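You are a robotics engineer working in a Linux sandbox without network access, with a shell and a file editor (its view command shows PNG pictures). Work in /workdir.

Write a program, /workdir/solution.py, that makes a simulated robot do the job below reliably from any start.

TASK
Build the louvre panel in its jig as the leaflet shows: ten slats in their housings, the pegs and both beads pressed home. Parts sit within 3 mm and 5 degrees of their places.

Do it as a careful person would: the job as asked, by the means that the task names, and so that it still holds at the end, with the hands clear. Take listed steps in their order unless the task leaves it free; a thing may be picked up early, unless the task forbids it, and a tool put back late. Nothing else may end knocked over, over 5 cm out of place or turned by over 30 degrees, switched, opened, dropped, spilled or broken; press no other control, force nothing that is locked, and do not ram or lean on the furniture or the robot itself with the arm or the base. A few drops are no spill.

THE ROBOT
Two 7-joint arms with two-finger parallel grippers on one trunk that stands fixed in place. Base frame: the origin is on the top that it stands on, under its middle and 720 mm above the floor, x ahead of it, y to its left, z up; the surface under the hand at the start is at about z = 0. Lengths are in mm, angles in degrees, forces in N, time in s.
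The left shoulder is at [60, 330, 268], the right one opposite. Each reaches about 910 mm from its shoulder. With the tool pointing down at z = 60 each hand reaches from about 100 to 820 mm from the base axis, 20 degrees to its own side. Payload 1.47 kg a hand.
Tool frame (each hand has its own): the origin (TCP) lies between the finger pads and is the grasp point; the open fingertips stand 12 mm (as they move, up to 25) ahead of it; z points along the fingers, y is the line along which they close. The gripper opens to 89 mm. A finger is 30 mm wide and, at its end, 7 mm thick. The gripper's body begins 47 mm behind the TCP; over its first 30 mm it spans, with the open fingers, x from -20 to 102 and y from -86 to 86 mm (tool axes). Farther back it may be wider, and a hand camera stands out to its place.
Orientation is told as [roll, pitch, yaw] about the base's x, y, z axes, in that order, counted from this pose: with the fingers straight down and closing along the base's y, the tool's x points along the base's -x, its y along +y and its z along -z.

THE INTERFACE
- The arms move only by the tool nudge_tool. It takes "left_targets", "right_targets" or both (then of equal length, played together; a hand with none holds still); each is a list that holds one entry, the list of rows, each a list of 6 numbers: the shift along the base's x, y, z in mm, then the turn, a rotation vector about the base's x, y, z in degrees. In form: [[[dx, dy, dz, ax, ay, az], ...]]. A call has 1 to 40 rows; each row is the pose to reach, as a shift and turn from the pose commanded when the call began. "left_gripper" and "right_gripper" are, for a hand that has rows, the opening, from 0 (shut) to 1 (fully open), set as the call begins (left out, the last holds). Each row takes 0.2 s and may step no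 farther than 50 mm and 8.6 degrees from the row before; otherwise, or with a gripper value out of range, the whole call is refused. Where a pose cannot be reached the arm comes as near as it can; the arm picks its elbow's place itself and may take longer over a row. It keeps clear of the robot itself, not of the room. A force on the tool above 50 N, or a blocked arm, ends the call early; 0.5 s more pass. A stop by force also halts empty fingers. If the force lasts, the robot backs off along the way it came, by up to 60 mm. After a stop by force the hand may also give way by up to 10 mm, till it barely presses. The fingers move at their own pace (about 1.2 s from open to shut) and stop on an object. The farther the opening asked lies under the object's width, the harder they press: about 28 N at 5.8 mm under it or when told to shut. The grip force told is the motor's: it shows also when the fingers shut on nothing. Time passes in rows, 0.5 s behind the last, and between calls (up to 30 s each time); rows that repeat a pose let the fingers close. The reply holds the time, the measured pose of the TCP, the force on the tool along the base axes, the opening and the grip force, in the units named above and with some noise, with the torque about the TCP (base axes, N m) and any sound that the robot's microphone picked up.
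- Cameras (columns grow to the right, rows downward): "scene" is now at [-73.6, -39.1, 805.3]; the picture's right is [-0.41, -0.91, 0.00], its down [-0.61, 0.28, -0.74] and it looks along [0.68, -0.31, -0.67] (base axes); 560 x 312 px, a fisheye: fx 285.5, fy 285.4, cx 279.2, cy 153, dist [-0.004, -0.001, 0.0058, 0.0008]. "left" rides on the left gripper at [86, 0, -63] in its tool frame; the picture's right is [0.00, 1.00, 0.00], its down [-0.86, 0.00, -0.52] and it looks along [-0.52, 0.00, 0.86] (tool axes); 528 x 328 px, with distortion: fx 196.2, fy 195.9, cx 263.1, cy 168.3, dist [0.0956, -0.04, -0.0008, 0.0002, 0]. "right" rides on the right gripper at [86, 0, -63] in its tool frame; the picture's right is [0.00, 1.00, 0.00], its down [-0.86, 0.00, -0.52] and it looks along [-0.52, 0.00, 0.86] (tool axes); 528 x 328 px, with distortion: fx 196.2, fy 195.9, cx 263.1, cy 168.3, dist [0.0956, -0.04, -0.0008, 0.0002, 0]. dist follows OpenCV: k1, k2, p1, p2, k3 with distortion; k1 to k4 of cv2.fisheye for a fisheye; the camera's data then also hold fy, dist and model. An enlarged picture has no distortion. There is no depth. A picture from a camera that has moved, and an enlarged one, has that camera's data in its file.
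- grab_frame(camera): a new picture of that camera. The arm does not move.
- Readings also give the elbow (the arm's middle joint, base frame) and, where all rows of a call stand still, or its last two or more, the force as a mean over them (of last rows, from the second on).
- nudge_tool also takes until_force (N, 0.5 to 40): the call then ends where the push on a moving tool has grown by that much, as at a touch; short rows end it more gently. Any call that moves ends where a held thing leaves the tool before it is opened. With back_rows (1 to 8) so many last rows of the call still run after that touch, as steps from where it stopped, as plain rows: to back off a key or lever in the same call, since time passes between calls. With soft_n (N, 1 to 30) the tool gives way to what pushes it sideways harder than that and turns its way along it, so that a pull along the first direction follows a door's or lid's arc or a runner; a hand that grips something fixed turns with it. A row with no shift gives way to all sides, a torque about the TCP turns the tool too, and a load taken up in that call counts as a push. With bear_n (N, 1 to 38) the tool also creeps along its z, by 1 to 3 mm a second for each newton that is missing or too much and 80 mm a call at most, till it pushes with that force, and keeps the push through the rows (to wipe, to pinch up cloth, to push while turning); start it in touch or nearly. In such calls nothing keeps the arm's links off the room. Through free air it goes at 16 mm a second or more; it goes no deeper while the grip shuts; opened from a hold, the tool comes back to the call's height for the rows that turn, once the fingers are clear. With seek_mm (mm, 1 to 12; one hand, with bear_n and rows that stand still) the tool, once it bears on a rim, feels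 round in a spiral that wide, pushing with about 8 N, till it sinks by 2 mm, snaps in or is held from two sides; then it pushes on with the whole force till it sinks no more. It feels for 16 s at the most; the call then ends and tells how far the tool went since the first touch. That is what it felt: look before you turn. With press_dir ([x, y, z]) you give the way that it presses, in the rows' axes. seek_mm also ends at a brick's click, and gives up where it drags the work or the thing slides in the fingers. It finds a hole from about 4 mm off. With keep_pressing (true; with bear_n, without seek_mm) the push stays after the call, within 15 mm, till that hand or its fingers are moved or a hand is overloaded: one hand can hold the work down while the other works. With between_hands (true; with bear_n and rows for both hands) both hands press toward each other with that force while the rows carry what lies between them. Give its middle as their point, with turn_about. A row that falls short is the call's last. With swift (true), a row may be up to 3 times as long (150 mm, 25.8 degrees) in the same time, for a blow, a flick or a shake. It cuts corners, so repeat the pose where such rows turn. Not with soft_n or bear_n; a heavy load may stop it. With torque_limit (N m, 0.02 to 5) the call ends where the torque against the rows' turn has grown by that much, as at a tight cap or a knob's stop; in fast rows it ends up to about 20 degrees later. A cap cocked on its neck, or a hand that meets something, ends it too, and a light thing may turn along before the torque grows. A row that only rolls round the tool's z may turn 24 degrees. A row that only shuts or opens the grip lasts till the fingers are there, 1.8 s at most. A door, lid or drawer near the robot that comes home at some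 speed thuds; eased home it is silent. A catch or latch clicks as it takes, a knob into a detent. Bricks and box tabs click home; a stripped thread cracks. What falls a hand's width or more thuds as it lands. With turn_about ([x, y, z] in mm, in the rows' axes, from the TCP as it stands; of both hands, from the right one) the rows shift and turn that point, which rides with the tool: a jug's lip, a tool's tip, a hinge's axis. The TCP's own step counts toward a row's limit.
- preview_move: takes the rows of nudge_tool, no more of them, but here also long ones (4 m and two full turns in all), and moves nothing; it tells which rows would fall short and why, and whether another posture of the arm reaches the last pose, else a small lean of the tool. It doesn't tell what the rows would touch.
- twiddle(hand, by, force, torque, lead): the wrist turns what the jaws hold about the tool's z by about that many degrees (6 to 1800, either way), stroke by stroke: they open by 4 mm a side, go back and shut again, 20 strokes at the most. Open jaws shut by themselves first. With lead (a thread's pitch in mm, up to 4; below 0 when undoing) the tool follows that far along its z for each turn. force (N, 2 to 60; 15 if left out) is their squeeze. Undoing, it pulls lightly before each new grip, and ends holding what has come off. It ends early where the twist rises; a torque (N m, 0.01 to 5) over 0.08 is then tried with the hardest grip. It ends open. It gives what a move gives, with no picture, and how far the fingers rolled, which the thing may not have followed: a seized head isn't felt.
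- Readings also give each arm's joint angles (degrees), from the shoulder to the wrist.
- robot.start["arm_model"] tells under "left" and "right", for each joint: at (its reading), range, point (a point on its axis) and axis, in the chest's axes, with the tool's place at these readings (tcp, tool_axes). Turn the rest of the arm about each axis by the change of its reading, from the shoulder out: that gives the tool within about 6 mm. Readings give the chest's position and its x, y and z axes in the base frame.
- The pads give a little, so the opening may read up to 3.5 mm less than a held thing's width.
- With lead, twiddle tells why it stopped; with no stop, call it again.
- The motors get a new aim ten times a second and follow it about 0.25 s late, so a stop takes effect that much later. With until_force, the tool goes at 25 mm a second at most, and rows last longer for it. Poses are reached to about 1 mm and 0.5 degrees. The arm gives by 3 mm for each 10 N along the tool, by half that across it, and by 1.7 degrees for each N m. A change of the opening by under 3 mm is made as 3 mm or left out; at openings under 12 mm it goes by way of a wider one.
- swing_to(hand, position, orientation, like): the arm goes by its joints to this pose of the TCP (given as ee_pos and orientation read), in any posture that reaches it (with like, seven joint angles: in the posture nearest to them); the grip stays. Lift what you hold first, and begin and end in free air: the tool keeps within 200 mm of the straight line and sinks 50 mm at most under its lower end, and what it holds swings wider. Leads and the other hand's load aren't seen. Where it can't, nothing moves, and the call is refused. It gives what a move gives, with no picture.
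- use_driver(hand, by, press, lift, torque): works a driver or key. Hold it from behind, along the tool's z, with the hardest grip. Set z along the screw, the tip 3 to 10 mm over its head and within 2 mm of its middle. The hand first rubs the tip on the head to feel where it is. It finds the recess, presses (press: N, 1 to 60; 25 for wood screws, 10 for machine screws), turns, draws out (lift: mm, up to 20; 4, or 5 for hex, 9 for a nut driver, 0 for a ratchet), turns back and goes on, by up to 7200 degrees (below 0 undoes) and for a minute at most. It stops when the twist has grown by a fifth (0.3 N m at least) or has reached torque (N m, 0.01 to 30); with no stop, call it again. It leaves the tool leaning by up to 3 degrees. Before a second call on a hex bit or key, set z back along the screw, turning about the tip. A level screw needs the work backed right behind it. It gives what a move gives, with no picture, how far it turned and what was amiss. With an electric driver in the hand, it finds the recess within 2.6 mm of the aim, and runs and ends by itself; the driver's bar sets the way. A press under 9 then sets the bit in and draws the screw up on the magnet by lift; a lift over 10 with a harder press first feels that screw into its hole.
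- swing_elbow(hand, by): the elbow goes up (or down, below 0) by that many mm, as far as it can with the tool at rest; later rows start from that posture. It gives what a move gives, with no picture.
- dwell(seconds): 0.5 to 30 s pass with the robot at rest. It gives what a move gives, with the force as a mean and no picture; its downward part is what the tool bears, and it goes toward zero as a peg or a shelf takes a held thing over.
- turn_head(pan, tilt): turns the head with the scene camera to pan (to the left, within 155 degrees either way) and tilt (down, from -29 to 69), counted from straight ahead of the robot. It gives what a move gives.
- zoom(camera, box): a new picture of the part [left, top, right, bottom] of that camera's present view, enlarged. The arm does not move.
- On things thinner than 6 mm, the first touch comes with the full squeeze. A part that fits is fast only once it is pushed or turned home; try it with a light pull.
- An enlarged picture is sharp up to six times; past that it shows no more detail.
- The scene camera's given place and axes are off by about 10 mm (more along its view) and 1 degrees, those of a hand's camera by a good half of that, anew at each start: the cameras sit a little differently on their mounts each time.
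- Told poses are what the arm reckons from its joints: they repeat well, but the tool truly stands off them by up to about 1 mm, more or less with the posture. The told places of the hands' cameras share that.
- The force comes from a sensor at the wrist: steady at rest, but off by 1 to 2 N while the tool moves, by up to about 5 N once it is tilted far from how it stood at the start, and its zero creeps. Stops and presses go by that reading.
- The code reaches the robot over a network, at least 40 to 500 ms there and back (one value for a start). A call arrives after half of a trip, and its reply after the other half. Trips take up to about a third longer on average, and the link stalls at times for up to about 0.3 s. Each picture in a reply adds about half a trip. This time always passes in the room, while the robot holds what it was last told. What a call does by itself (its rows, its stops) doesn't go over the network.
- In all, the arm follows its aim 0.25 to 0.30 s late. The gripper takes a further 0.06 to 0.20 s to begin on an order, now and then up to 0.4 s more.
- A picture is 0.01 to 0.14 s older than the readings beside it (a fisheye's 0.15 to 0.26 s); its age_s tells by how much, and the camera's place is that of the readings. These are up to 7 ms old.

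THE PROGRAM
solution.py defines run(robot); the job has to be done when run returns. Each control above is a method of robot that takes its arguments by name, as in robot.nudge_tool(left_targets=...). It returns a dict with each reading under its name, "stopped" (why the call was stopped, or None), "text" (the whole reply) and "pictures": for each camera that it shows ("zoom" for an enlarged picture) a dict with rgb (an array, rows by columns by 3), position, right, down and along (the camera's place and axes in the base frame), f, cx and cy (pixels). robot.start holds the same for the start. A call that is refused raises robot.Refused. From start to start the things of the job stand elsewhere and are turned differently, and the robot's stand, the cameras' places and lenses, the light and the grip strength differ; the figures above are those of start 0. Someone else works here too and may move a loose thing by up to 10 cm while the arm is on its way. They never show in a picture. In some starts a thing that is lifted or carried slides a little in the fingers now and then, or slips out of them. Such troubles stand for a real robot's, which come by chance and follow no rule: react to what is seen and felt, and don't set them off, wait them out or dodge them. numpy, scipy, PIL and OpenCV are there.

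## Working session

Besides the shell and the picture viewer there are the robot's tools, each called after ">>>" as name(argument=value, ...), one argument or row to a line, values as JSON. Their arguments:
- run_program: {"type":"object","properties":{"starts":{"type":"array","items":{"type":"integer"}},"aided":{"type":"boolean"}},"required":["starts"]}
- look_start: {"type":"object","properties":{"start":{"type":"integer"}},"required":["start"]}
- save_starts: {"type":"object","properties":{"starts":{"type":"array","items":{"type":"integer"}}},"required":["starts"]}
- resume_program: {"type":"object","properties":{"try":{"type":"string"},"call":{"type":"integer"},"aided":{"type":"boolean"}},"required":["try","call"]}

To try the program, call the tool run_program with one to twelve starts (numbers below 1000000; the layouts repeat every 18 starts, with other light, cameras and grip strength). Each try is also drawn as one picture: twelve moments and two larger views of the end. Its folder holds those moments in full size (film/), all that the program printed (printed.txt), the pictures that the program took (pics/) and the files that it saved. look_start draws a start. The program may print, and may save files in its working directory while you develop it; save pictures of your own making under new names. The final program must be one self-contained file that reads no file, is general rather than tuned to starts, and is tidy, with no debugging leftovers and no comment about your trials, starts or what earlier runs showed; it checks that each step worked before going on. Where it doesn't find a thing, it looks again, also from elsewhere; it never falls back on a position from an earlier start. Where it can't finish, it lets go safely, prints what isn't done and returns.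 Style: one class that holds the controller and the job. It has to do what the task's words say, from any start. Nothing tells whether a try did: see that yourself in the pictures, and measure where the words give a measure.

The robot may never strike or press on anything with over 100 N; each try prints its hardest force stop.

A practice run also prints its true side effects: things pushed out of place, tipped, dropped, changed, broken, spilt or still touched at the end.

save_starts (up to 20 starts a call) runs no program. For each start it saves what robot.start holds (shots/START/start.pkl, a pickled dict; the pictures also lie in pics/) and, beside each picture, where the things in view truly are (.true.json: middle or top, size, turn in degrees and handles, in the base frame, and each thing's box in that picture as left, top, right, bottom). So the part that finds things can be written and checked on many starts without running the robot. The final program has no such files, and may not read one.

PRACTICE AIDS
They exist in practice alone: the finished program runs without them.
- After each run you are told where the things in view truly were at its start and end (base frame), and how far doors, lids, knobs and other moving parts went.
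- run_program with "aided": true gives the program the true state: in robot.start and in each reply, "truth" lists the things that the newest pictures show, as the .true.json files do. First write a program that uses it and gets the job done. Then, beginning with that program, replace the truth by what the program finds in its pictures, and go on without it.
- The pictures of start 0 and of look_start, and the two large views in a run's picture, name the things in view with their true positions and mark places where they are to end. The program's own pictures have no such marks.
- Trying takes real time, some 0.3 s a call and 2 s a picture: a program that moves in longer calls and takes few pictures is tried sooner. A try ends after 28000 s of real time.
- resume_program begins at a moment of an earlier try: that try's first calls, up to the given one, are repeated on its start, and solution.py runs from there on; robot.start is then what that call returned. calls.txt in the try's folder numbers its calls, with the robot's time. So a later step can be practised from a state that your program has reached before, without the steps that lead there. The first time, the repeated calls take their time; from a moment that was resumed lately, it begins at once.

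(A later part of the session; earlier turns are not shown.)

```bash
cd /workdir; cat src/c_vision.py
```

```text
    # Seeing

    def see(self, hand, *points):
        """A view from the hand's camera, and an enlarged one of each point that it shows."""
        picture = self.call('grab_frame', camera=hand)['pictures'][hand]
        views = [self.make_view(hand, picture)]
        size = np.array(picture['rgb'].shape[1::-1])
        for spot, inside in (self.project(views[0], point) for point in points):
            if inside:
                middle = (inv(views[0].lens) @ [*spot, 1])[:2] * picture['f'] + (picture['cx'], picture['cy'])
                corner = np.clip(middle - size / 7, 0, size * 5 / 7)
                enlarged = self.call('zoom', camera=hand, box=np.r_[corner, corner + size * 2 / 7].tolist())
                views.append(self.make_view(hand, enlarged['pictures']['zoom']))
        return views

    def see_from_head(self, point):
        """An enlarged view of the point from the head's camera."""
        wide = self.overview
        way = unit(point - wide['position']) @ np.c_[wide['right'], wide['down'], wide['along']]
        middle = unit(way[:2]) * np.arccos(way[2].clip(-1, 1)) * wide['f'] + (wide['cx'], wide['cy'])
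        size = np.array(wide['rgb'].shape[1::-1])
        corner = np.clip(middle - 64, 0, size - 128)
        enlarged = self.call('zoom', camera='scene', box=np.r_[corner, corner + 128].tolist())
        return [self.make_view('scene', enlarged['pictures']['zoom'])]

    def make_view(self, camera, picture):
        """A picture without distortion, with what is needed to project into it."""
        lens = np.array([[picture['f'], 0, picture['cx'] - 0.5],
                         [0, picture.get('fy', picture['f']), picture['cy'] - 0.5], [0, 0, 1]])
        image = np.asarray(picture['rgb'], np.float32)
        if np.any(picture.get('dist', 0)):
            finer = np.diag([1.4, 1.4, 1]) @ lens - [[0, 0, 0.09 * lens[0, 2]], [0, 0, 0.06 * lens[1, 2]], [0, 0, 0]]
            size = (int(image.shape[1] * 1.31), int(image.shape[0] * 1.34))
            maps = cv2.initUndistortRectifyMap(lens, np.array(picture['dist'], float), None, finer, size, cv2.CV_32FC1)
            image, lens = cv2.remap(image, *maps, cv2.INTER_CUBIC, borderMode=cv2.BORDER_REPLICATE), finer
        told = frame(picture['position'])
        told[:3, :3] = Rotation.from_matrix(np.c_[picture['right'], picture['down'], picture['along']]).as_matrix()
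        hands = grown(np.concatenate([self.hand_boxes(hand)[:-1 if hand == camera else None] for hand in OTHER]), 2)
        return Record(camera=camera, image=cv2.GaussianBlur(image, (0, 0), 0.7), lens=lens, told=told, gripper=hands,
                      segments=None)

    def camera(self, view):
        return view.told @ self.mount[view.camera]

    def project(self, view, points):
        """Pixels of the points, and whether each lies in the picture."""
        local = apply(inv(self.camera(view)), points) @ view.lens.T
        spots = local[..., :2] / np.maximum(local[..., 2:], 1)
        limits = np.array(view.image.shape[1::-1]) - 5
        return spots, (local[..., 2] > 20) & (spots > 4).all(-1) & (spots < limits).all(-1)

    def rays(self, view, spots):
        return np.insert(spots, 2, 1, axis=-1) @ (self.camera(view)[:3, :3] @ inv(view.lens)).T

    def tints(self, view, spots):
        """How much redder than green, how much greener than blue and how bright the picture is at these spots."""
        colours = sample(view.image, spots).clip(0)
        red, yellow = np.moveaxis(-np.diff(np.log(colours + 3)) - self.cast[view.camera], -1, 0)
        return np.array([red, yellow, colours[..., 1]])

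    def visible(self, things, view):
        """For each thing, the edge samples that the view should show."""
        eye = self.camera(view)[:3, 3]
        boxes = np.concatenate([view.gripper, grown(solid(self.known(*things) + things), -0.4)])
        shown = []
        for thing in things:
            edges = thing.shape.edges
            points = apply(thing.pose, edges[:, 0])
            keep = facing(edges, apply(inv(thing.pose), eye)) & self.project(view, points)[1]
            keep[keep] = first_hit(boxes, points[keep], eye) == 1
            shown.append(edges[keep])
        return shown

    def match(self, view, points, ways, reach):
        """For each edge sample: the way across it, how far off the picture's edge is, its quality, a pixel's size."""
        across = unit(np.cross(points - self.camera(view)[:3, 3], ways))
        spots = self.project(view, points)[0]
        slope = self.project(view, points + across)[0] - spots
        pixel = 1 / np.maximum(norm(slope, axis=1, keepdims=True), 1e-3)
        spread = np.maximum(reach, pixel)
        steps = np.linspace(-2.5, 2.5, 21)
        half = np.maximum(spread / 4, pixel)
        rise = 0
        for side in SIDES:
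            rise += side * sample(view.image, spots[:, None] + slope[:, None] * (steps * spread + side * half)[..., None])
        contrast = norm(rise @ VIVID, axis=2)
        left, mid, right = contrast[:, :-2], contrast[:, 1:-1], contrast[:, 2:]
        offset = steps[1:-1] + 0.125 * (right - left) / np.maximum(2 * mid - left - right, 1e-3)
        quality = np.where((mid >= left) & (mid > right), mid ** 2 / (mid ** 2 + (12 + 16 * reach) ** 2) * np.exp(-offset ** 2 / 2), 0)
        best = np.arange(len(points)), quality.argmax(1)
        return across, offset[best].clip(-3, 3) * spread[:, 0], quality[best], pixel[:, 0]

    def align(self, things, views, spread, reaches=(3, 2, 1, 0.5), axes=None, mount=None):
        """Moves the things as one till their edges lie on those in the views; returns how well they agree.

        spread is how far they may be off along and about the axes; with mount, that hand's camera is fitted too.
        """
        axes = frame(things[0].pose[:3, 3]) if axes is None else axes
        stiffness = np.maximum([*spread, *([6] * 3 + [0.7] * 3 if mount else [0] * 6)], 1e-4) ** -2.0
        total = np.zeros(12)
        for reach in reaches:
            shown = [self.visible(things, view) for view in views]
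            for _ in range(3):
                rows, misses, weights = [np.zeros((0, 12))], [[]], [[]]
                for view, edges in zip(views, shown):
                    points = np.concatenate([apply(t.pose, e[:, 0]) for t, e in zip(things, edges)])
                    ways = np.concatenate([e[:, 1] @ t.pose[:3, :3].T for t, e in zip(things, edges)])
                    if len(points):
                        across, miss, quality, pixel = self.match(view, points, ways, reach)
                        rows.append(np.c_[levers(axes, points, across), -levers(self.camera(view), points, across)])
                        misses.append(miss)
                        weights.append(quality / (pixel ** 2 + 0.5 + reach ** 2 / 4))
                rows, misses, weights = map(np.concatenate, (rows, misses, weights))
                step = np.linalg.solve((rows.T * weights) @ rows + np.diag(stiffness),
                                       (rows.T * weights) @ misses - stiffness * total)
                total += step
                change = axes @ frame(step[:3], step[3:6]) @ inv(axes)
                for thing in things:
                    thing.pose = change @ thing.pose
                if mount:
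                    self.mount[mount] = self.mount[mount] @ frame(step[6:9], step[9:])
        return self.agreement(things, views)

    def agreement(self, things, views, reach=0.7):
        """From 0 to 1: how well the views show the things' edges and colours where they are thought to be."""
        found, expected = 0, 40
        for view in views:
            for thing, edges in zip(things, self.visible(things, view)):
                if len(edges):
                    spots = self.project(view, apply(thing.pose, inward(edges)))[0]
                    right = thing.shape.colour(*self.tints(view, spots[None]))[0]
                    quality = self.match(view, apply(thing.pose, edges[:, 0]), edges[:, 1] @ thing.pose[:3, :3].T, reach)[2]
                    lengths = norm(edges[:, 1], axis=1) + 1
                    found += (quality * (0.2 + 0.8 * right)) @ lengths
                    expected += lengths.sum()
        return found / expected

    def clues(self, view, known, colour):
        """What a view shows of things that aren't known yet.

        That is its straight edges as pairs of rays, the nearness to them for eight directions, where it has the
        colour and where the fingers aren't in the way.
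        """
        if view.segments is None:
            planes = view.image.mean(2), 128 + 2.5 * (view.image[..., 0] - view.image[..., 1])
            found = [cv2.createLineSegmentDetector().detect(plane.clip(0, 255).astype(np.uint8))[0] for plane in planes]
            view.segments = np.concatenate([np.zeros((0, 1, 4))] + [f for f in found if f is not None]).reshape(-1, 2, 2)
        camera, size = self.camera(view), view.image.shape[:2]
        grid = np.moveaxis(np.indices(size)[::-1], 0, -1)
        coarse = self.rays(view, grid[3::6, 3::6])
        clear = first_hit(view.gripper, camera[:3, 3] + 400 * coarse.reshape(-1, 3), camera[:3, 3]) == 1
        clear = cv2.resize(clear.reshape(coarse.shape[:2]).astype(np.float32), size[::-1]) > 0.9
        tinted = (colour(*self.tints(view, grid)) & clear).astype(np.float32)
        starts, ways = view.segments[:, :1], np.diff(view.segments, axis=1)
        beside = [starts + ways * [[0.2], [0.5], [0.8]] + 2.5 * side * unit(ways)[..., ::-1] * [1, -1] for side in SIDES]
        segments = view.segments[np.any([sample(tinted, spots).sum(1) > 1.5 for spots in beside], 0)]
        blank = np.ones((8, *size), np.uint8)

        def draw(strokes, slack, value, width):
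            for (a, b), layers in zip(strokes.round().astype(int), heading(strokes[:, 1] - strokes[:, 0], slack).T):
                for layer in set(layers):
                    cv2.line(blank[layer], a, b, value, width)

        draw(segments, 0.4, 0, 1)
        for thing, edges in zip(known, self.visible(known, view)):
            draw(self.project(view, apply(thing.pose, edges[:, :1] + edges[:, 1:2] * [[-0.6], [0.6]]))[0], 0.9, 1, 4)
        near = np.exp(-np.array([cv2.distanceTransform(layer, cv2.DIST_L2, 3).clip(0, 20) for layer in blank]) ** 2 / 12)
        return Record(view=view, rays=self.rays(view, segments), near=near, clear=clear,
                      tinted=cv2.dilate(tinted, np.ones((3, 3))))

    def support(self, clue, points, ways):
        """For edge samples: how near they lie to a clue's edge of their direction, and whether they are in view."""
        spots, inside = self.project(clue.view, points)
        layer = heading(self.project(clue.view, points + unit(ways))[0] - spots)[0]
        column, row = np.moveaxis((spots * inside[..., None] + 0.5).astype(int), -1, 0)
        return clue.near[layer, row, column], inside & clue.clear[row, column]

    def lines(self, form, clue, clues, region):
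        """Lines in space that could be long edges of the shape: one view's edges, lifted to where the others see them."""
        eye, rays = self.camera(clue.view)[:3, 3], clue.rays[(clue.rays[..., 2] < -0.2).all(1)]
        levels = np.array(list(product(np.arange(3, 90, 6), repeat=2)))
        ends = eye + rays[:, None] * ((levels - eye[2]) / rays[:, None, :, 2])[..., None]
        ways = ends[:, :, 1] - ends[:, :, 0]
        lengths, rise = norm(ways, axis=2) / form.half.max() / 2, abs(unit(ways)[..., 2])
        able = (lengths > 0.25) & (lengths < 1.15) & (rise < 0.7) & (abs(apply(inv(region), ends)) < 1).all((2, 3))
        points = ends[able][:, :1] + ways[able][:, None] * np.linspace(0.1, 0.9, 5)[:, None]
        scores = np.where(able, 0.5 - 0.3 * rise, -9)
        for other in clues:
            value, inside = self.support(other, points, ways[able][:, None])
            scores[able] += 9 * (value.mean(1).clip(0, 0.6) - 0.6) if other is clue else ((value - 0.4) * inside).mean(1)
        best = np.arange(len(rays))[:, None], np.argsort(-scores, 1)[:, :3]
        worth = (scores[best].clip(-1, 1) * lengths[best]).ravel()
        return ends[best].reshape(-1, 2, 3)[np.argsort(-worth)[:min(60, (worth > 0).sum())]]

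    def heads(self, clues, region, known):
        """Poses at the points in space that could be a peg's head, as the views agree on its colour there."""
        ranges = [np.arange(-1, 1, 4 / half) for half in norm(region[:3, :3], axis=0)]
        points = apply(region, np.stack(np.meshgrid(*ranges), -1).reshape(-1, 3))
        votes = np.zeros(len(points))
        for clue in clues:
            spots, inside = self.project(clue.view, points)
            column, row = (spots[inside] + 0.5).astype(int).T
            votes[inside] += (cv2.GaussianBlur(clue.tinted, (0, 0), 3)[row, column] - 0.25) * clue.clear[row, column]
        taken, heads = [apply(t.pose, x * X) for t in known if t.shape is PEG for x in (-15, -5, 5, 15)], []
        for point in points[np.argsort(-votes)[:5000]]:
            if len(heads) < 40 and all(norm(point - other) > 8 for other in taken + heads):
                heads.append(point)
        return np.array([frame(point) for point in heads])

    def rank(self, form, poses, clues, count):
        """The poses in the order of their support, judged by about that many edge samples."""
        run = np.cumsum(norm(form.edges[:, 1], axis=1))
        edges = form.edges[np.unique(np.searchsorted(run, np.linspace(0, run[-1], count)))]
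        scores = np.zeros(len(poses))
        for clue, first in product(clues, range(0, len(poses), 4000)):
            turns, places = poses[first:first + 4000, :3, :3], poses[first:first + 4000, None, :3, 3]
            points, ways, inner = (v @ turns.transpose(0, 2, 1) for v in (edges[:, 0], edges[:, 1], inward(edges)))
            value, inside = self.support(clue, points + places, ways)
            value = value + sample(clue.tinted, self.project(clue.view, inner + places)[0]) - 1.1
            eyes = ((self.camera(clue.view)[:3, 3] - places) @ turns)[:, 0]
            scores[first:first + 4000] += (value * inside * facing(edges, eyes)).sum(1)
        return poses[np.argsort(-scores)]

    def search(self, thing, views, region, hints=(), phantoms=()):
        """Looks for the thing at the hints and in the region, but not at the phantoms; returns the best agreement."""
        form, thing.pose = thing.shape, None
        known = self.known()
        clues = [self.clues(view, known, form.colour) for view in views]
        if form is PEG:
            poses = self.heads(clues, region, known)
        else:
            poses = along(np.concatenate([self.lines(form, clue, clues, region) for clue in clues]))
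        poses = (poses[:, None] @ form.leads).reshape(-1, 4, 4)
        poses = self.rank(form, self.rank(form, poses, clues, 24)[:2000], clues, 150)
        world, tried, results = solid(known), [], [(0, None)]
        for pose in [*hints, *poses[:600]]:
            crowd = [other for other in tried if norm(other[:3, 3] - pose[:3, 3]) < form.half.max() / 2]
            if len(tried) == 16 + len(hints) or len(crowd) == 6 or among(form, pose, crowd, 6, 12):
                continue
            if any(pose is hint for hint in hints) or gap(pose @ form.boxes, world) > -8:
                tried.append(pose)
                thing.pose = pose
                score = self.align([thing], views, [8] * 6, (3, 1.5, 0.7))
                rests = not known or -3 < gap(solid([thing]), world) < 5 or among(form, thing.pose, hints, 7, 8)
                if rests and not among(form, thing.pose, phantoms, 8, 20):
                    results.append((score, thing.pose))
        score, thing.pose = max(results, key=lambda result: result[0])
        return score

    def refit(self, part, views, spread, starts, axes=None):
        """Aligns the part, also from those of the starts that the views favour; returns the agreement."""
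        results = [(self.align([part], views, spread, axes=axes) + 0.05, part.pose)]
        promises = []
        for part.pose in starts:
            promises.append(self.agreement([part], views, 1.5))
        for part.pose in starts[np.argsort(promises)[-3:]]:
            results.append((self.align([part], views, spread, (2, 1, 0.5), axes), part.pose))
        part.pose = max(results, key=lambda result: result[0])[1]
        return self.agreement([part], views)

    def tell_apart(self, part, views):
        """Settles which way round a frame member or a bead lies, as its outline is much the same each way."""
        form = part.shape
        if form is STILE or form is RAIL or form is BEAD:
            results, world, middle = [], solid(self.known(part)), frame((0, 0, 4 if form is BEAD else 0))
            for part.pose in part.pose @ middle @ FLIPS[:4 // len(form.alike)] @ inv(middle):
                score = self.align([part], views, (0.5,) * 6, (1.5, 0.7))
                odds = self.pins_seen(part, views) / 5 if form is BEAD else -float(gap(solid([part]), world) < -8)
                results.append((score + odds, part.pose))
            part.pose = max(results, key=lambda result: result[0])[1]
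            self.level_out(part, views)

    def level_out(self, part, views):
        """Takes a bar to lie on a face unless it is clearly rolled, as wood on wood may show only one edge."""
        rolled, level = part.pose, along(apply(part.pose, [[0 * X, X]]))[0]
        roll, score = turn_of(inv(level) @ rolled)[0], self.agreement([part], views)
        face = 90 * round(roll / 90)
        if 3 < abs(roll - face) < 20:
            starts = level @ [frame((0, y, z), face * X) for y, z in product((0, -3, 3), (0, -8, -4, 4))]
            part.pose = starts[0]
            if self.refit(part, views, (2, 2, 2, 0, 0.5, 0.5), starts, level) < score - 0.12:
                part.pose = rolled

    def pins_seen(self, bead, views):
        """How much more often than not the views show a bead's dark pins, where these would be in plain sight."""
        votes = 0
        for view, x in product(views, (-100, 100)):
            eye = self.camera(view)[:3, 3]
            points = apply(bead.pose, [(x + dx, y, -4) for dx in range(-18, 19) for y in range(-4, 5)])
            spots, inside = self.project(view, points)
            turned_to_it = unit(points[0] - eye) @ bead.pose[:3, 2] > 0.4
            if turned_to_it and inside.all() and first_hit(view.gripper, points, eye).min() == 1:
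                red, _, level = self.tints(view, spots[None])
                votes += 1 if ((red > 0.28) & (level < 0.6 * np.median(level))).any() else -1
        return votes

    def balance(self, views):
        """Takes the cameras' colour cast from the bare board beside the packer."""
        points = apply(self.jig.pose, [(x, y, 15) for x in (72, 90) for y in range(-130, 131, 20)])
        tints = []
        for view in views:
            spots, inside = self.project(view, points)
            tints.append(self.tints(view, spots[None])[:2, 0, inside])
        self.cast[views[0].camera] += np.clip(np.median(np.hstack(tints), axis=1) - (0.19, 0.15), -0.1, 0.1)
```

```bash
cd /workdir; cat src/d_motion.py src/e_plan.py
```

```text
    # Moving

    def tool(self, hand):
        pose = frame(self.reading[hand + '_ee_pos'])
        pose[:3, :3] = Rotation.from_euler('xyz', self.reading[hand + '_orientation'], degrees=True).as_matrix()
        return pose @ DOWN

    def width(self, hand):
        return self.reading[hand + '_grip_width']

    def hand_boxes(self, hand):
        return self.tool(hand) @ gripper(self.width(hand))

    def call(self, control, **arguments):
        """Uses a control of the robot and keeps what the reply tells."""
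        reply = getattr(self.robot, control)(**arguments)
        self.reading = {**self.reading, **reply}
        self.snapped |= any(row.startswith('heard') and 'snap' in row for row in reply['text'].splitlines())
        if self.hold:
            self.hold.part.pose = self.tool(self.hold.hand) @ inv(self.hold.pose)
        return reply

    def move(self, hand, *poses, step=40, rest=0, opening=None, **options):
        """Takes the tool through the poses; returns whether a touch ended the way.

        Rows count from the commanded pose, which no reply gives: it is reckoned along, and evened out with the
        measured pose after each free move.
        """
        path = [self.aim[hand]]
        for pose in poses or path[:]:
            path += between(hand, path[-1], pose, step)
        path = path[1:] + path[-1:] * rest
        free = poses and not options
        if opening is not None:
            options[hand + '_gripper'] = float(opening / FULLY_OPEN)
        while path:
            start = self.aim[hand]
            rows = np.array([np.r_[pose[:3, 3] - start[:3, 3], turn_of(pose @ inv(start))] for pose in path[:40]])
            rows = rows[:20] if norm(rows[:, 3:], axis=1).max() > 165 else rows
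            stopped = self.call('nudge_tool', **{hand + '_targets': [rows.tolist()]}, **options)['stopped'] or ''
            self.aim[hand], path, tool = path[len(rows) - 1], path[len(rows):], self.tool(hand)
            touched = "on the row's line" in stopped
            if touched:
                way = unit(rows[-1, :3])
                self.aim[hand], self.samples[hand] = frame(way * (way @ (tool - start)[:3, 3])) @ start, 1
            elif stopped or 'bear_n' in options:
                self.aim[hand], self.samples[hand] = tool, 0
            elif free and not path:
                self.samples[hand] = min(self.samples[hand] + 1, 8)
                miss = inv(self.aim[hand]) @ tool
                share = 1 if norm(miss[:3, 3]) > 4 else 1 / self.samples[hand]
                self.aim[hand] = self.aim[hand] @ frame(share * miss[:3, 3], share * turn_of(miss))
            if self.hold and self.hold.hand == hand and ('left the tool' in stopped or self.width(hand) < 2):
                part, self.hold = self.hold.part, None
                self.lose(part)
                raise RuntimeError(f'the {part.shape.name} slipped out of the fingers')
            if stopped and free:
                raise RuntimeError(f'the {hand} arm was stopped on its way')
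            if stopped:
                return True
        return False

    def shift(self, hand, by, **options):
        return self.move(hand, frame(by) @ self.aim[hand], **options)

    def travel(self, hand, goal, opening=None):
        """Takes the tool to the goal along the lowest way that keeps it and its load clear of everything."""
        if not self.hold and goal is not PARKS[hand]:
            self.park(OTHER[hand])
            self.unwind(hand)
        start, world = self.aim[hand], self.known()
        boxes = gripper(max(self.width(hand), opening or 0))
        if self.hold and self.hold.hand == hand:
            form, world = self.hold.part.shape, self.known(self.hold.part)
            boxes = np.concatenate([boxes, inv(self.hold.pose) @ grown(form.boxes, form.half.max() / 12)])
        world = np.concatenate([solid(world), self.hand_boxes(OTHER[hand])])
        ways = []
        for level in min(start[2, 3], goal[2, 3]) + np.arange(0, 260, 15):
            ends = [frame(max(level - pose[2, 3], 0) * Z) @ pose for pose in (start, goal)]
            ways.append((min(gap(pose @ boxes, world) for pose in [ends[0], *between(hand, *ends, 20)]), ends))
            if ways[-1][0] > 15:
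                break
        room, ends = max(ways, key=lambda way: way[0])
        if room < 0:
            raise RuntimeError(f'there is no free way for the {hand} hand')
        self.move(hand, *ends, goal, step=20 if self.hold else 35, opening=opening)
        if norm((self.tool(hand) - goal)[:3, 3]) > 10:
            raise RuntimeError(f'the {hand} hand fell short')
        if not self.hold:
            self.raise_elbow(hand)

    def raise_elbow(self, hand):
        """Brings a sunken elbow up again, unless that would turn the right shoulder's bulge towards the leaflet."""
        twist = self.reading[hand + '_joint angles'][2]
        if abs(twist) > 28 and (hand == 'left' or twist > 0 or bearing(hand, self.aim[hand][:3, 3]) > 0):
            with suppress(self.robot.Refused):
                self.call('swing_elbow', hand=hand, by=40)
                self.aim[hand], self.samples[hand] = self.tool(hand), 1

    def unwind(self, hand):
        """Swings an arm whose shoulder or wrist has flipped over back into its usual posture, high in the air."""
        angles = self.reading[hand + '_joint angles']
        if abs(angles[2]) > 90 or angles[5] < 0:
            self.park(hand)
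            self.shift(hand, 80 * Z)
            with suppress(self.robot.Refused):
                self.call('swing_to', hand=hand, position=self.reading[hand + '_ee_pos'],
                          orientation=self.reading[hand + '_orientation'], like=EASY_POSTURE)
                self.aim[hand], self.samples[hand] = self.tool(hand), 1

    def unroll(self, hand):
        """Turns the wrist away from the nearer end of its range; the two arms mirror each other."""
        turn = -8.0 * np.sign(self.reading[hand + '_joint angles'][6] * SHOULDERS[hand][1])
        self.call('nudge_tool', **{hand + '_targets': [[[0, 0, 0, 0, 0, turn * row] for row in range(1, 11)]]})
        self.aim[hand] = self.tool(hand)

    def park(self, hand):
        if norm((self.aim[hand] - PARKS[hand])[:3, 3]) > 20:
            self.travel(hand, PARKS[hand])

    def look_at(self, hand, point, height, yaw=0, zoom=()):
        """Views of the point from about that high above it, with the hand turned by yaw from its easiest posture."""
        out, world, options = unit((point - SHOULDERS[hand]) * (1, 1, 0)), solid(self.known()), []
        for lean, back, rise in product((0, 15, 30), range(0, 241, 30), range(0, 161, 40)):
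            tool = backed(pointing(point - back * out, bearing(hand, point) + 180 + yaw, lean * np.cross(-Z, out)), height + rise)
            options.append((strain(hand, tool) + lean / 10 + (back + rise) / 15, tool))
        for cost, tool in sorted(options, key=lambda option: option[0]):
            if cost < np.inf and gap(tool @ gripper(FULLY_OPEN), world) > 15:
                self.travel(hand, tool, FULLY_OPEN)
                return self.see(hand, *zoom)
        return []

    def look_down(self, x, y):
        """A wide view from high above this place."""
        self.travel(nearer((x, y)), pointing((x - 30, y, 300), lean=-25 * Y), FULLY_OPEN)
        return self.see(nearer((x, y)))

    # Planning

    def ways_to_pick(self, part, grips):
        """The holds with which the part can be taken from where it lies, each as a chain of one with its cost."""
        world, chains = solid(self.known(part)), []
        tools = part.pose @ np.reshape([g.pose for g in grips], (-1, 4, 4))
        for hand in OTHER:
            costs = np.where(leaning(tools) < 50, strain(hand, tools) + (leaning(tools) / 20) ** 2, np.inf)
            for g, tool, cost in zip(grips, tools, costs):
                if cost < np.inf:
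                    shut = gap(tool @ gripper(g.width), world)
                    tight, opening = min((cramp(min(shut, gap(swept(tool, g.width + spare), world))) + extra, g.width + spare)
                                         for spare, extra in ((18, 0), (10, 2), (6, 5)))
                    hold = Record(hand=hand, part=part, pose=g.pose, width=g.width, opening=opening, depth=g.depth,
                                  exact=grips is part.shape.grips)
                    chains.append((cost + g.cost + tight, [hold]))
        return [chain for chain in chains if chain[0] < np.inf]

    def way_to_seat(self, hold, seat, world, turns):
        """The cost of seating a part from this hold, the best of these turns in the seat and how short to let go."""
        tools = self.jig.pose @ seat.pose @ turns @ hold.pose
        way = self.jig.pose[:3, :3] @ seat.way
        costs = np.where(tools[:, :3, 2] @ way < -0.75, strain(hold.hand, tools), np.inf)
        options = [(np.inf, 0, 0)]
        for i in np.argsort(costs)[:6]:
            for extra, short in enumerate(seat.shorts if costs[i] < min(options)[0] else ()):
                boxes = np.concatenate([frame(short * way) @ tools[i] @ gripper(width) for width in (hold.width, seat.opening)])
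                options.append((costs[i] + 2 * extra + cramp(gap(boxes, world)), i, short))
        cost, i, short = min(options)
        return cost, turns[i], short

    def way_to_meet(self, giver, taker):
        """The cost of passing a part from one hold to another, and the part's pose for that."""
        room = gap(swept(giver.pose, giver.width, [0]), swept(taker.pose, taker.width + 14, (0, 25)))
        if room > 2:
            room = min(room, gap(swept(giver.pose, giver.width + 14, (0, 25)), swept(taker.pose, taker.width, [0])))
        if room <= 2:
            return np.inf, None
        across = unit((backed(giver.pose, 200) - backed(taker.pose, 200))[:3, 3]) * np.sign(SHOULDERS[giver.hand][1])
        ahead = unit(np.cross(across, 0.01 * (X + 2 * Y + 3 * Z) - giver.pose[:3, 2] - taker.pose[:3, 2]))
        middle = frame((giver.pose + taker.pose)[:3, 3] / 2)
        middle[:3, :3] = np.c_[ahead, across, np.cross(ahead, across)]
        poses = frame(self.jig.pose[0, 3] * X) @ MEETINGS @ inv(middle)
        costs = sum(strain(h.hand, poses @ h.pose) + (leaning(poses @ h.pose) / 50) ** 2 for h in (giver, taker))
        costs += strain(taker.hand, backed(poses @ taker.pose, 100)) / 2
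        return costs.min() + cramp(room - 2), poses[costs.argmin()]

    def plan(self, part, seat):
        """The cheapest chain of holds from where the part is into the seat, with at most two changes of hands."""
        world, seating, best = solid(self.known(part)), {}, (np.inf, [])

        def to_seat(hold):
            key = hold.hand, id(hold.pose)
            if key not in seating:
                seating[key] = self.way_to_seat(hold, seat, world, part.shape.alike)[0]
            return seating[key]

        chains = [(0, [self.hold])] if self.hold else self.ways_to_pick(part, part.shape.grips)
        for changes_left, breadth in ((2, 24), (1, 40), (0, 0)):
            best = min([best] + [(cost + to_seat(holds[-1]), holds) for cost, holds in chains], key=lambda chain: chain[0])
            chains = sorted((chain for chain in chains if chain[0] + 20 < best[0]), key=lambda chain: chain[0])
            longer = []
            for hand, g in product(OTHER, part.shape.grips):
                hold = Record(hand=OTHER[hand], part=part, pose=g.pose, width=g.width, opening=g.width + 14, exact=True)
                givers = [chain for chain in chains if chain[1][-1].hand == hand][:breadth]
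                if givers and (changes_left > 1 or to_seat(hold) < np.inf):
                    longer.append(min(((cost + 15 + g.cost + self.way_to_meet(holds[-1], hold)[0], holds + [hold])
                                       for cost, holds in givers), key=lambda chain: chain[0]))
            chains = [chain for chain in longer if chain[0] < np.inf]
        return best[1]
```

```bash
cd /workdir; sed -n 1,290p src/f_job.py
```

```text
    # Finding

    def put_jig(self, pose):
        for thing in [self.jig, *self.bench]:
            thing.pose = pose

    def set_up(self):
        """Finds the jig, learns from it how each camera sits on its hand, and takes stock of the parts."""
        self.parts = []
        self.put_jig(None)
        for hand in OTHER:
            self.unroll(hand)
            self.travel(hand, PARKS[hand], FULLY_OPEN)
        for x, y in product((500, 440, 560), (-130, 130, -330, 330)):
            views, found = self.look_down(x, y), Record(shape=LOADED_JIG, pose=None)
            if self.search(found, views, box((250, 750), (-700, 700), (14, 22))):
                if self.align([found], views, (10, 10, 10, 1, 1, 3), (6, 4, 2, 1, 0.5)) > self.FOUND:
                    self.put_jig(frame(found.pose[:3, 3] * (1, 1, 0), turn_of(found.pose) * Z))
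                    if all(self.calibrate(hand) for hand in sorted(OTHER, key=lambda hand: hand != views[0].camera)):
                        self.parts = [Record(shape=form, pose=self.jig.pose @ pose, seat=None, misses=0)
                                      for form, pose in SUPPLY]
                        self.take_stock()
                        self.calibrate_head()
                        return True
                    self.put_jig(None)
        raise RuntimeError('the jig was not found')

    def calibrate(self, hand):
        """Fits the hand camera's mount to views of the jig from several sides; returns whether that worked."""
        views = []
        for x, height, yaw in ((-40, 150, 80), (0, 190, 0), (-40, 150, -80), (-40, 260, 0)):
            views += self.look_at(hand, apply(self.jig.pose, x * X), height, yaw)
        self.mount[hand] = np.eye(4)
        group = [self.jig, Record(shape=HINGE_STILE, pose=self.jig.pose @ HINGE_SEAT)]
        score = self.align(group, views, (20, 20, 0.01, 0.01, 0.01, 3), (10, 6, 4, 2, 1, 0.5, 0.5), mount=hand)
        self.put_jig(self.jig.pose)
        if score > self.FOUND:
            self.balance(views)
        return score > self.FOUND

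    def calibrate_head(self):
        """Turns the head to the jig and fits its camera's mount to what it shows."""
        for hand in OTHER:
            self.park(hand)
        x, y, z = self.jig.pose[:3, 3] - self.overview['position']
        self.call('turn_head', pan=np.degrees(np.arctan2(y, x)), tilt=np.degrees(np.arctan2(-z, np.hypot(x, y))))
        self.overview = self.call('grab_frame', camera='scene')['pictures']['scene']
        views, group, results = self.see_from_head(self.jig.pose[:3, 3]), [self.jig, *self.parts], []
        for x, y in product(range(-42, 43, 6), repeat=2):
            self.mount['scene'] = frame((x, y, 0))
            results.append((self.agreement(group[:3], views, 3), self.mount['scene']))
        self.mount['scene'] = max(results, key=lambda result: result[0])[1]
        self.align(group[:3], views, (0,) * 6, (4, 3, 2, 1, 0.7), mount='scene')
        self.balance(views)

    def take_stock(self):
        """Looks over the whole table, measures the loose parts and searches for those that aren't where expected."""
        places = apply(self.jig.pose, [(-20, 380, 0), (40, 250, 0), (-20, 40, 0), (40, -130, 0), (-20, -300, 0), (40, -430, 0)])
        views = [view for x, y, _ in places for view in self.look_down(x, y)]
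        for part in self.loose():
            if part.pose is not None:
                self.align([part], views, LYING, (2, 1, 0.5))
                self.tell_apart(part, views)
                if self.agreement([part], views) < self.SEEN:
                    self.lose(part)
        hopeless = set()
        for part in self.loose():
            if part.pose is None and part.shape.name not in hopeless and not self.track_down(part, views, self.jig.pose @ TABLE):
                hopeless.add(part.shape.name)

    def track_down(self, part, views, region):
        """Searches the views for a lost part and looks closely at what turns up; returns whether it is found."""
        form = part.shape
        places = [pose for other, pose in SUPPLY if other is form]
        places += [frame(out * seat.way) @ seat.pose for seat in SEATS for out in {0, seat.shorts[0]}
                   if seat.shape is form and not self.filled(seat)]
        twins = [thing.pose for thing in self.known() if thing.shape is form]
        hints = [pose for pose in [part.last, *(self.jig.pose @ places)] if not among(form, pose, twins, 15, 30)]
        for _ in range(3):
            if self.search(part, views, region, hints, part.phantoms) < self.SEEN:
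                break
            seen, point = part.pose, part.pose[:3, 3]
            close = [view for yaw in (-75, 0, 75) for view in self.look_over(nearer(point), part, yaw)]
            score = self.refit(part, close, (3,) * 6, self.slid(part))
            self.tell_apart(part, close)
            if score > self.FOUND:
                return True
            part.phantoms.append(seen)
            if score > part.likeliest[0]:
                part.likeliest = score, part.pose
        part.pose = None
        return False

    def find(self, part):
        """Looks for a lost part: round its last place, then over the whole table, then closely from place to place.

        If it shows clearly nowhere, it is taken to be the likeliest thing that turned up.
        """
        part.sought = True
        grid = apply(self.jig.pose, [(x, y, 20) for y in range(-450, 451, 180) for x in (-90, 110)])
        last = part.last[:3, 3] * (1, 1, 0) + 20 * Z
        for point in [last, None, *grid[np.argsort(norm(grid - last, axis=1))]]:
            if point is None:
                self.take_stock()
            else:
                height = 130 + part.shape.half.max() / 2
                views = [view for yaw in (-80, 0, 80) for view in self.look_at(nearer(point), point, height, yaw)]
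                self.track_down(part, views, frame(point * (1, 1, 0)) @ box((-300, 300), (-300, 300), (-5, 100)))
            if part.pose is not None:
                return
        part.pose = part.likeliest[1]
        if part.pose is None:
            print(f'A {part.shape.name} is nowhere to be seen.')

    def find_frame(self):
        """Looks from the head whether the board has been pushed, with all that lies on it."""
        def fit(shift):
            for thing, pose in zip(things, poses):
                thing.pose = frame((*shift, 0)) @ pose
            return self.agreement(things[:5], views, 3) - 0.04 * any(shift)

        for hand in OTHER:
            self.park(hand)
        views, things = self.see_from_head(self.jig.pose[:3, 3]), self.known(*self.bench)
        poses = [thing.pose for thing in things]
        best = max(product(range(-48, 49, 6), repeat=2), key=fit)
        fit(best)
        if any(best):
            self.align(things, views, (4, 4, 0, 0, 0, 2), (4, 3, 2, 1))
            self.put_jig(self.jig.pose)

    def track_frame(self, views, point):
        """Fits the jig with what is built into it to the views."""
        group = [self.jig] + [part for part in self.parts if part.seat]
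        score = self.align(group, views, (2, 2, 0.01, 0.01, 0.01, 0.4), (2, 1, 0.5), frame(point))
        self.put_jig(self.jig.pose)
        return score

    def track_load(self):
        """Measures how the held part sits in the fingers; returns the views of that hand.

        A hand sees a bar edge on, so whether that has swung or sunk is judged from the head.
        """
        part, hand, form = self.hold.part, self.hold.hand, self.hold.part.shape
        views, above = self.see(hand, *self.closely(part)), [] if form is PEG else self.see_from_head(part.pose[:3, 3])
        pads, before, borne_out = self.tool(hand) @ frame(18 * Z), part.pose, self.agreement([part], above)
        spread = (2, 1, 1.5, 2, 4, 0.3) if form is PEG else (2, 0.3, 1.5, 0.3, 4, 0.3)
        score = self.refit(part, views + above, spread, pads @ IN_FINGERS @ inv(pads) @ before, pads)
        if above:
            if self.agreement([part], above) < borne_out + 0.08 or same(form, part.pose, before, 3, 2.5):
                part.pose = before
            score = self.align([part], views, (1.5 if form is SLAT else 0.2, 0.3, 0, 0.3, 0, 0.3), (1.5, 0.7), pads)
        self.hold.pose = inv(part.pose) @ self.tool(hand)
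        if score < (self.GLIMPSED if form is PEG else self.SEEN):
            raise RuntimeError(f'the {form.name} does not sit in the fingers as it should')
        return views

    def closely(self, part):
        """The points of a part that call for an enlarged picture."""
        return [part.pose[:3, 3]] if part.shape is PEG else []

    def look_over(self, hand, part, yaw=0):
        """Views from just so high that they show the whole part."""
        return self.look_at(hand, part.pose[:3, 3], 80 + part.shape.half.max() / 2, yaw, self.closely(part))

    def slid(self, part):
        """Poses that a lying part may have slid to while it still looks much the same."""
        return SIDEWAYS @ part.pose if part.shape is PEG else part.pose @ LENGTHWISE

    # Handling

    def close_on(self, hold):
        """Shuts the fingers and checks that they have the part, and that it hasn't snapped into the frame."""
        self.move(hold.hand, opening=0)
        if self.snapped or self.width(hold.hand) < 2 or hold.exact and abs(self.width(hold.hand) - hold.width) > 3:
            self.move(hold.hand, opening=hold.opening)
            self.move(hold.hand, backed(self.aim[hold.hand], 50), step=10)
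            return False
        return True

    def pick(self, hold):
        """Takes a lying part, unless the close views show that it needs another plan; after a miss it reaches deeper."""
        hand, part, planned, views = hold.hand, hold.part, hold.part.pose, []
        self.latest = part
        for distance in (110, 45):
            self.travel(hand, backed(part.pose @ hold.pose, distance), hold.opening)
            newest = self.see(hand, *self.closely(part))
            views += newest
            if part.shape.half[0] < 120:
                self.refit(part, views, LYING, self.slid(part))
            else:
                self.refit(part, views, (0.2, 3, 0.2, 0.3, 0.1, 2), self.slid(part), along(apply(part.pose, [[0 * X, X]]))[0])
            if self.agreement([part], newest) < self.SEEN:
                self.lose(part)
                raise RuntimeError(f'the {part.shape.name} is not where it was')
            if not same(part.shape, part.pose, planned, 8, 10):
                return
        goal, world = part.pose @ hold.pose, solid(self.known(part))
        self.move(hand, backed(goal, 35), step=10)
        deeper = 2 * (gap(goal @ gripper(hold.width), world) < 2) + min(3 * part.misses, 6)
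        if self.move(hand, backed(goal, -deeper), step=2.5, until_force=4):
            if (inv(goal) @ self.tool(hand))[2, 3] < min(-3, 6 - hold.depth):
                self.lose(part)
                raise RuntimeError(f'the fingers met something above the {part.shape.name}')
            self.move(hand, backed(self.aim[hand], 0.7))
        part.misses = 0 if self.close_on(hold) else part.misses + 1
        if part.misses:
            self.lose(part)
            raise RuntimeError(f'the fingers missed the {part.shape.name}')
        self.hold = Record(**{**vars(hold), 'pose': hold.pose @ frame((inv(goal) @ self.tool(hand))[2, 3] * Z)})
        edgeways = part.shape is SLAT and abs(part.pose[2, 2]) > 0.5
        self.shift(hand, 50 * (part.pose[:3, 2] * np.sign(part.pose[2, 2]) if edgeways else Z), step=9)
        if hold.exact and part.shape is not SLAT:
            self.track_load()

    def hand_over(self, taker):
        """Passes the held part to the other hand."""
        giver, part, hand = self.hold, self.hold.part, taker.hand
        pose, world = self.way_to_meet(giver, taker)[1], solid(self.known(part))
        boxes = np.concatenate([part.shape.boxes, swept(giver.pose, giver.width, [0]), swept(taker.pose, taker.opening, (0, 100))])
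        while gap(pose @ boxes, world) < 18:
            pose = frame(10 * Z) @ pose
        self.travel(giver.hand, pose @ giver.pose)
        self.track_load()
        if self.way_to_meet(giver, taker)[0] == np.inf:
            return
        self.travel(hand, backed(part.pose @ taker.pose, 100), taker.opening)
        self.move(hand, backed(part.pose @ taker.pose, 40), step=10)
        views, tool = self.see(hand, *self.closely(part)), self.tool(hand)
        score = self.refit(part, views, (2, 2, 2, 1, 1, 1), tool @ SIDEWAYS @ inv(tool) @ part.pose)
        goal = part.pose @ taker.pose
        self.move(hand, backed(goal, 40))
        reached = score > self.SEEN and not self.move(hand, goal, step=2.5, until_force=4)
        if not (reached and self.close_on(taker)):
            self.move(hand, backed(goal, 100), step=15)
            self.park(hand)
            raise RuntimeError(f'the {hand} hand could not take the {part.shape.name} over')
        self.hold = taker
        self.move(giver.hand, opening=giver.width + 14)
        self.move(giver.hand, backed(self.aim[giver.hand], 100), step=12)
        self.park(giver.hand)
        self.track_load()

    def release(self, opening, way):
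        """Lets go of the held part and draws the hand back."""
        hand, self.hold = self.hold.hand, None
        self.move(hand, opening=opening)
        self.shift(hand, 55 * way, step=10)

    def lay_down(self):
        """Puts the held part on the nearest free spot of the board."""
        hold, form, world = self.hold, self.hold.part.shape, solid(self.known(self.hold.part))
        boxes = np.concatenate([form.boxes, hold.pose @ gripper(hold.width + 14)])
        shut = any(part.seat and part.shape is SLAT for part in self.parts)
        options = []
        for x, y, yaw in product(range(-120, 181, 20), range(-420, 421, 30), (90, 180, 270)):
            pose = self.jig.pose @ frame((x, y, 0)) @ pointing(0 * Z, yaw) @ frame(turn=-turn_of(hold.pose))
            pose = frame((18 - extent(pose @ boxes)[0, 2]) * Z) @ pose
            over = abs(extent(inv(self.jig.pose @ BOARD.boxes[0]) @ pose @ form.boxes)[:, :2]).max() > 1
            cost = 80 * over + 50 * (shut and abs(x) < 130 and abs(y) < 220) + norm((pose - hold.part.pose)[:3, 3]) / 50
            room = gap(pose @ boxes, np.delete(world, np.nonzero(world[:, 2, 3] < 10), 0))
            options.append((cost + strain(hold.hand, pose @ hold.pose) - 4 * room, pose @ hold.pose))
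        self.travel(hold.hand, frame(45 * Z) @ min(options, key=lambda option: option[0])[1])
        self.set_down()

    def set_down(self):
        """Lowers the held part till it rests and lets go."""
        hold = self.hold
        self.shift(hold.hand, -(extent(solid([hold.part]))[0, 2] + 5) * Z, step=2.5, until_force=3)
        self.release(hold.width + 14, Z)
        self.lose(hold.part)

    def drag(self, part, variant):
        """Draws a part that the fingers cannot get round towards free room, with the shut fingertips on top of it."""
        boxes, middle = solid([part]), part.pose[:3, 3]
        walls = np.array([wall for wall in solid(self.known(part)) if extent(wall[None])[1, 2] > extent(boxes)[0, 2] + 14])
        ways = sorted(ring(40, 8) @ [X, Y], key=lambda way: norm(middle + way - self.jig.pose[:3, 3]) / 20
                      - sum(gap(frame(share * way) @ boxes, walls) for share in (0.2, 1)))
        tools = [(hand, backed(pointing(middle, yaw), tip_reach(0))) for hand in OTHER for yaw in range(0, 360, 30)]
        hand, tool = min(tools, key=lambda option: strain(*option) - gap(option[1] @ gripper(0), walls))
        self.travel(hand, backed(tool, 45), 0)
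        if self.move(hand, tool, step=2, until_force=3):
            self.shift(hand, -2.5 * Z)
            self.shift(hand, ways[variant % 5], step=3, until_force=12)
        self.shift(hand, 60 * Z, step=15)

    def pry(self, part, variant):
        """Pushes a trapped part along its length with one finger and, once it jams, lifts that end out sideways."""
        boxes, world, options = solid([part]), solid(self.known(part)), []
```

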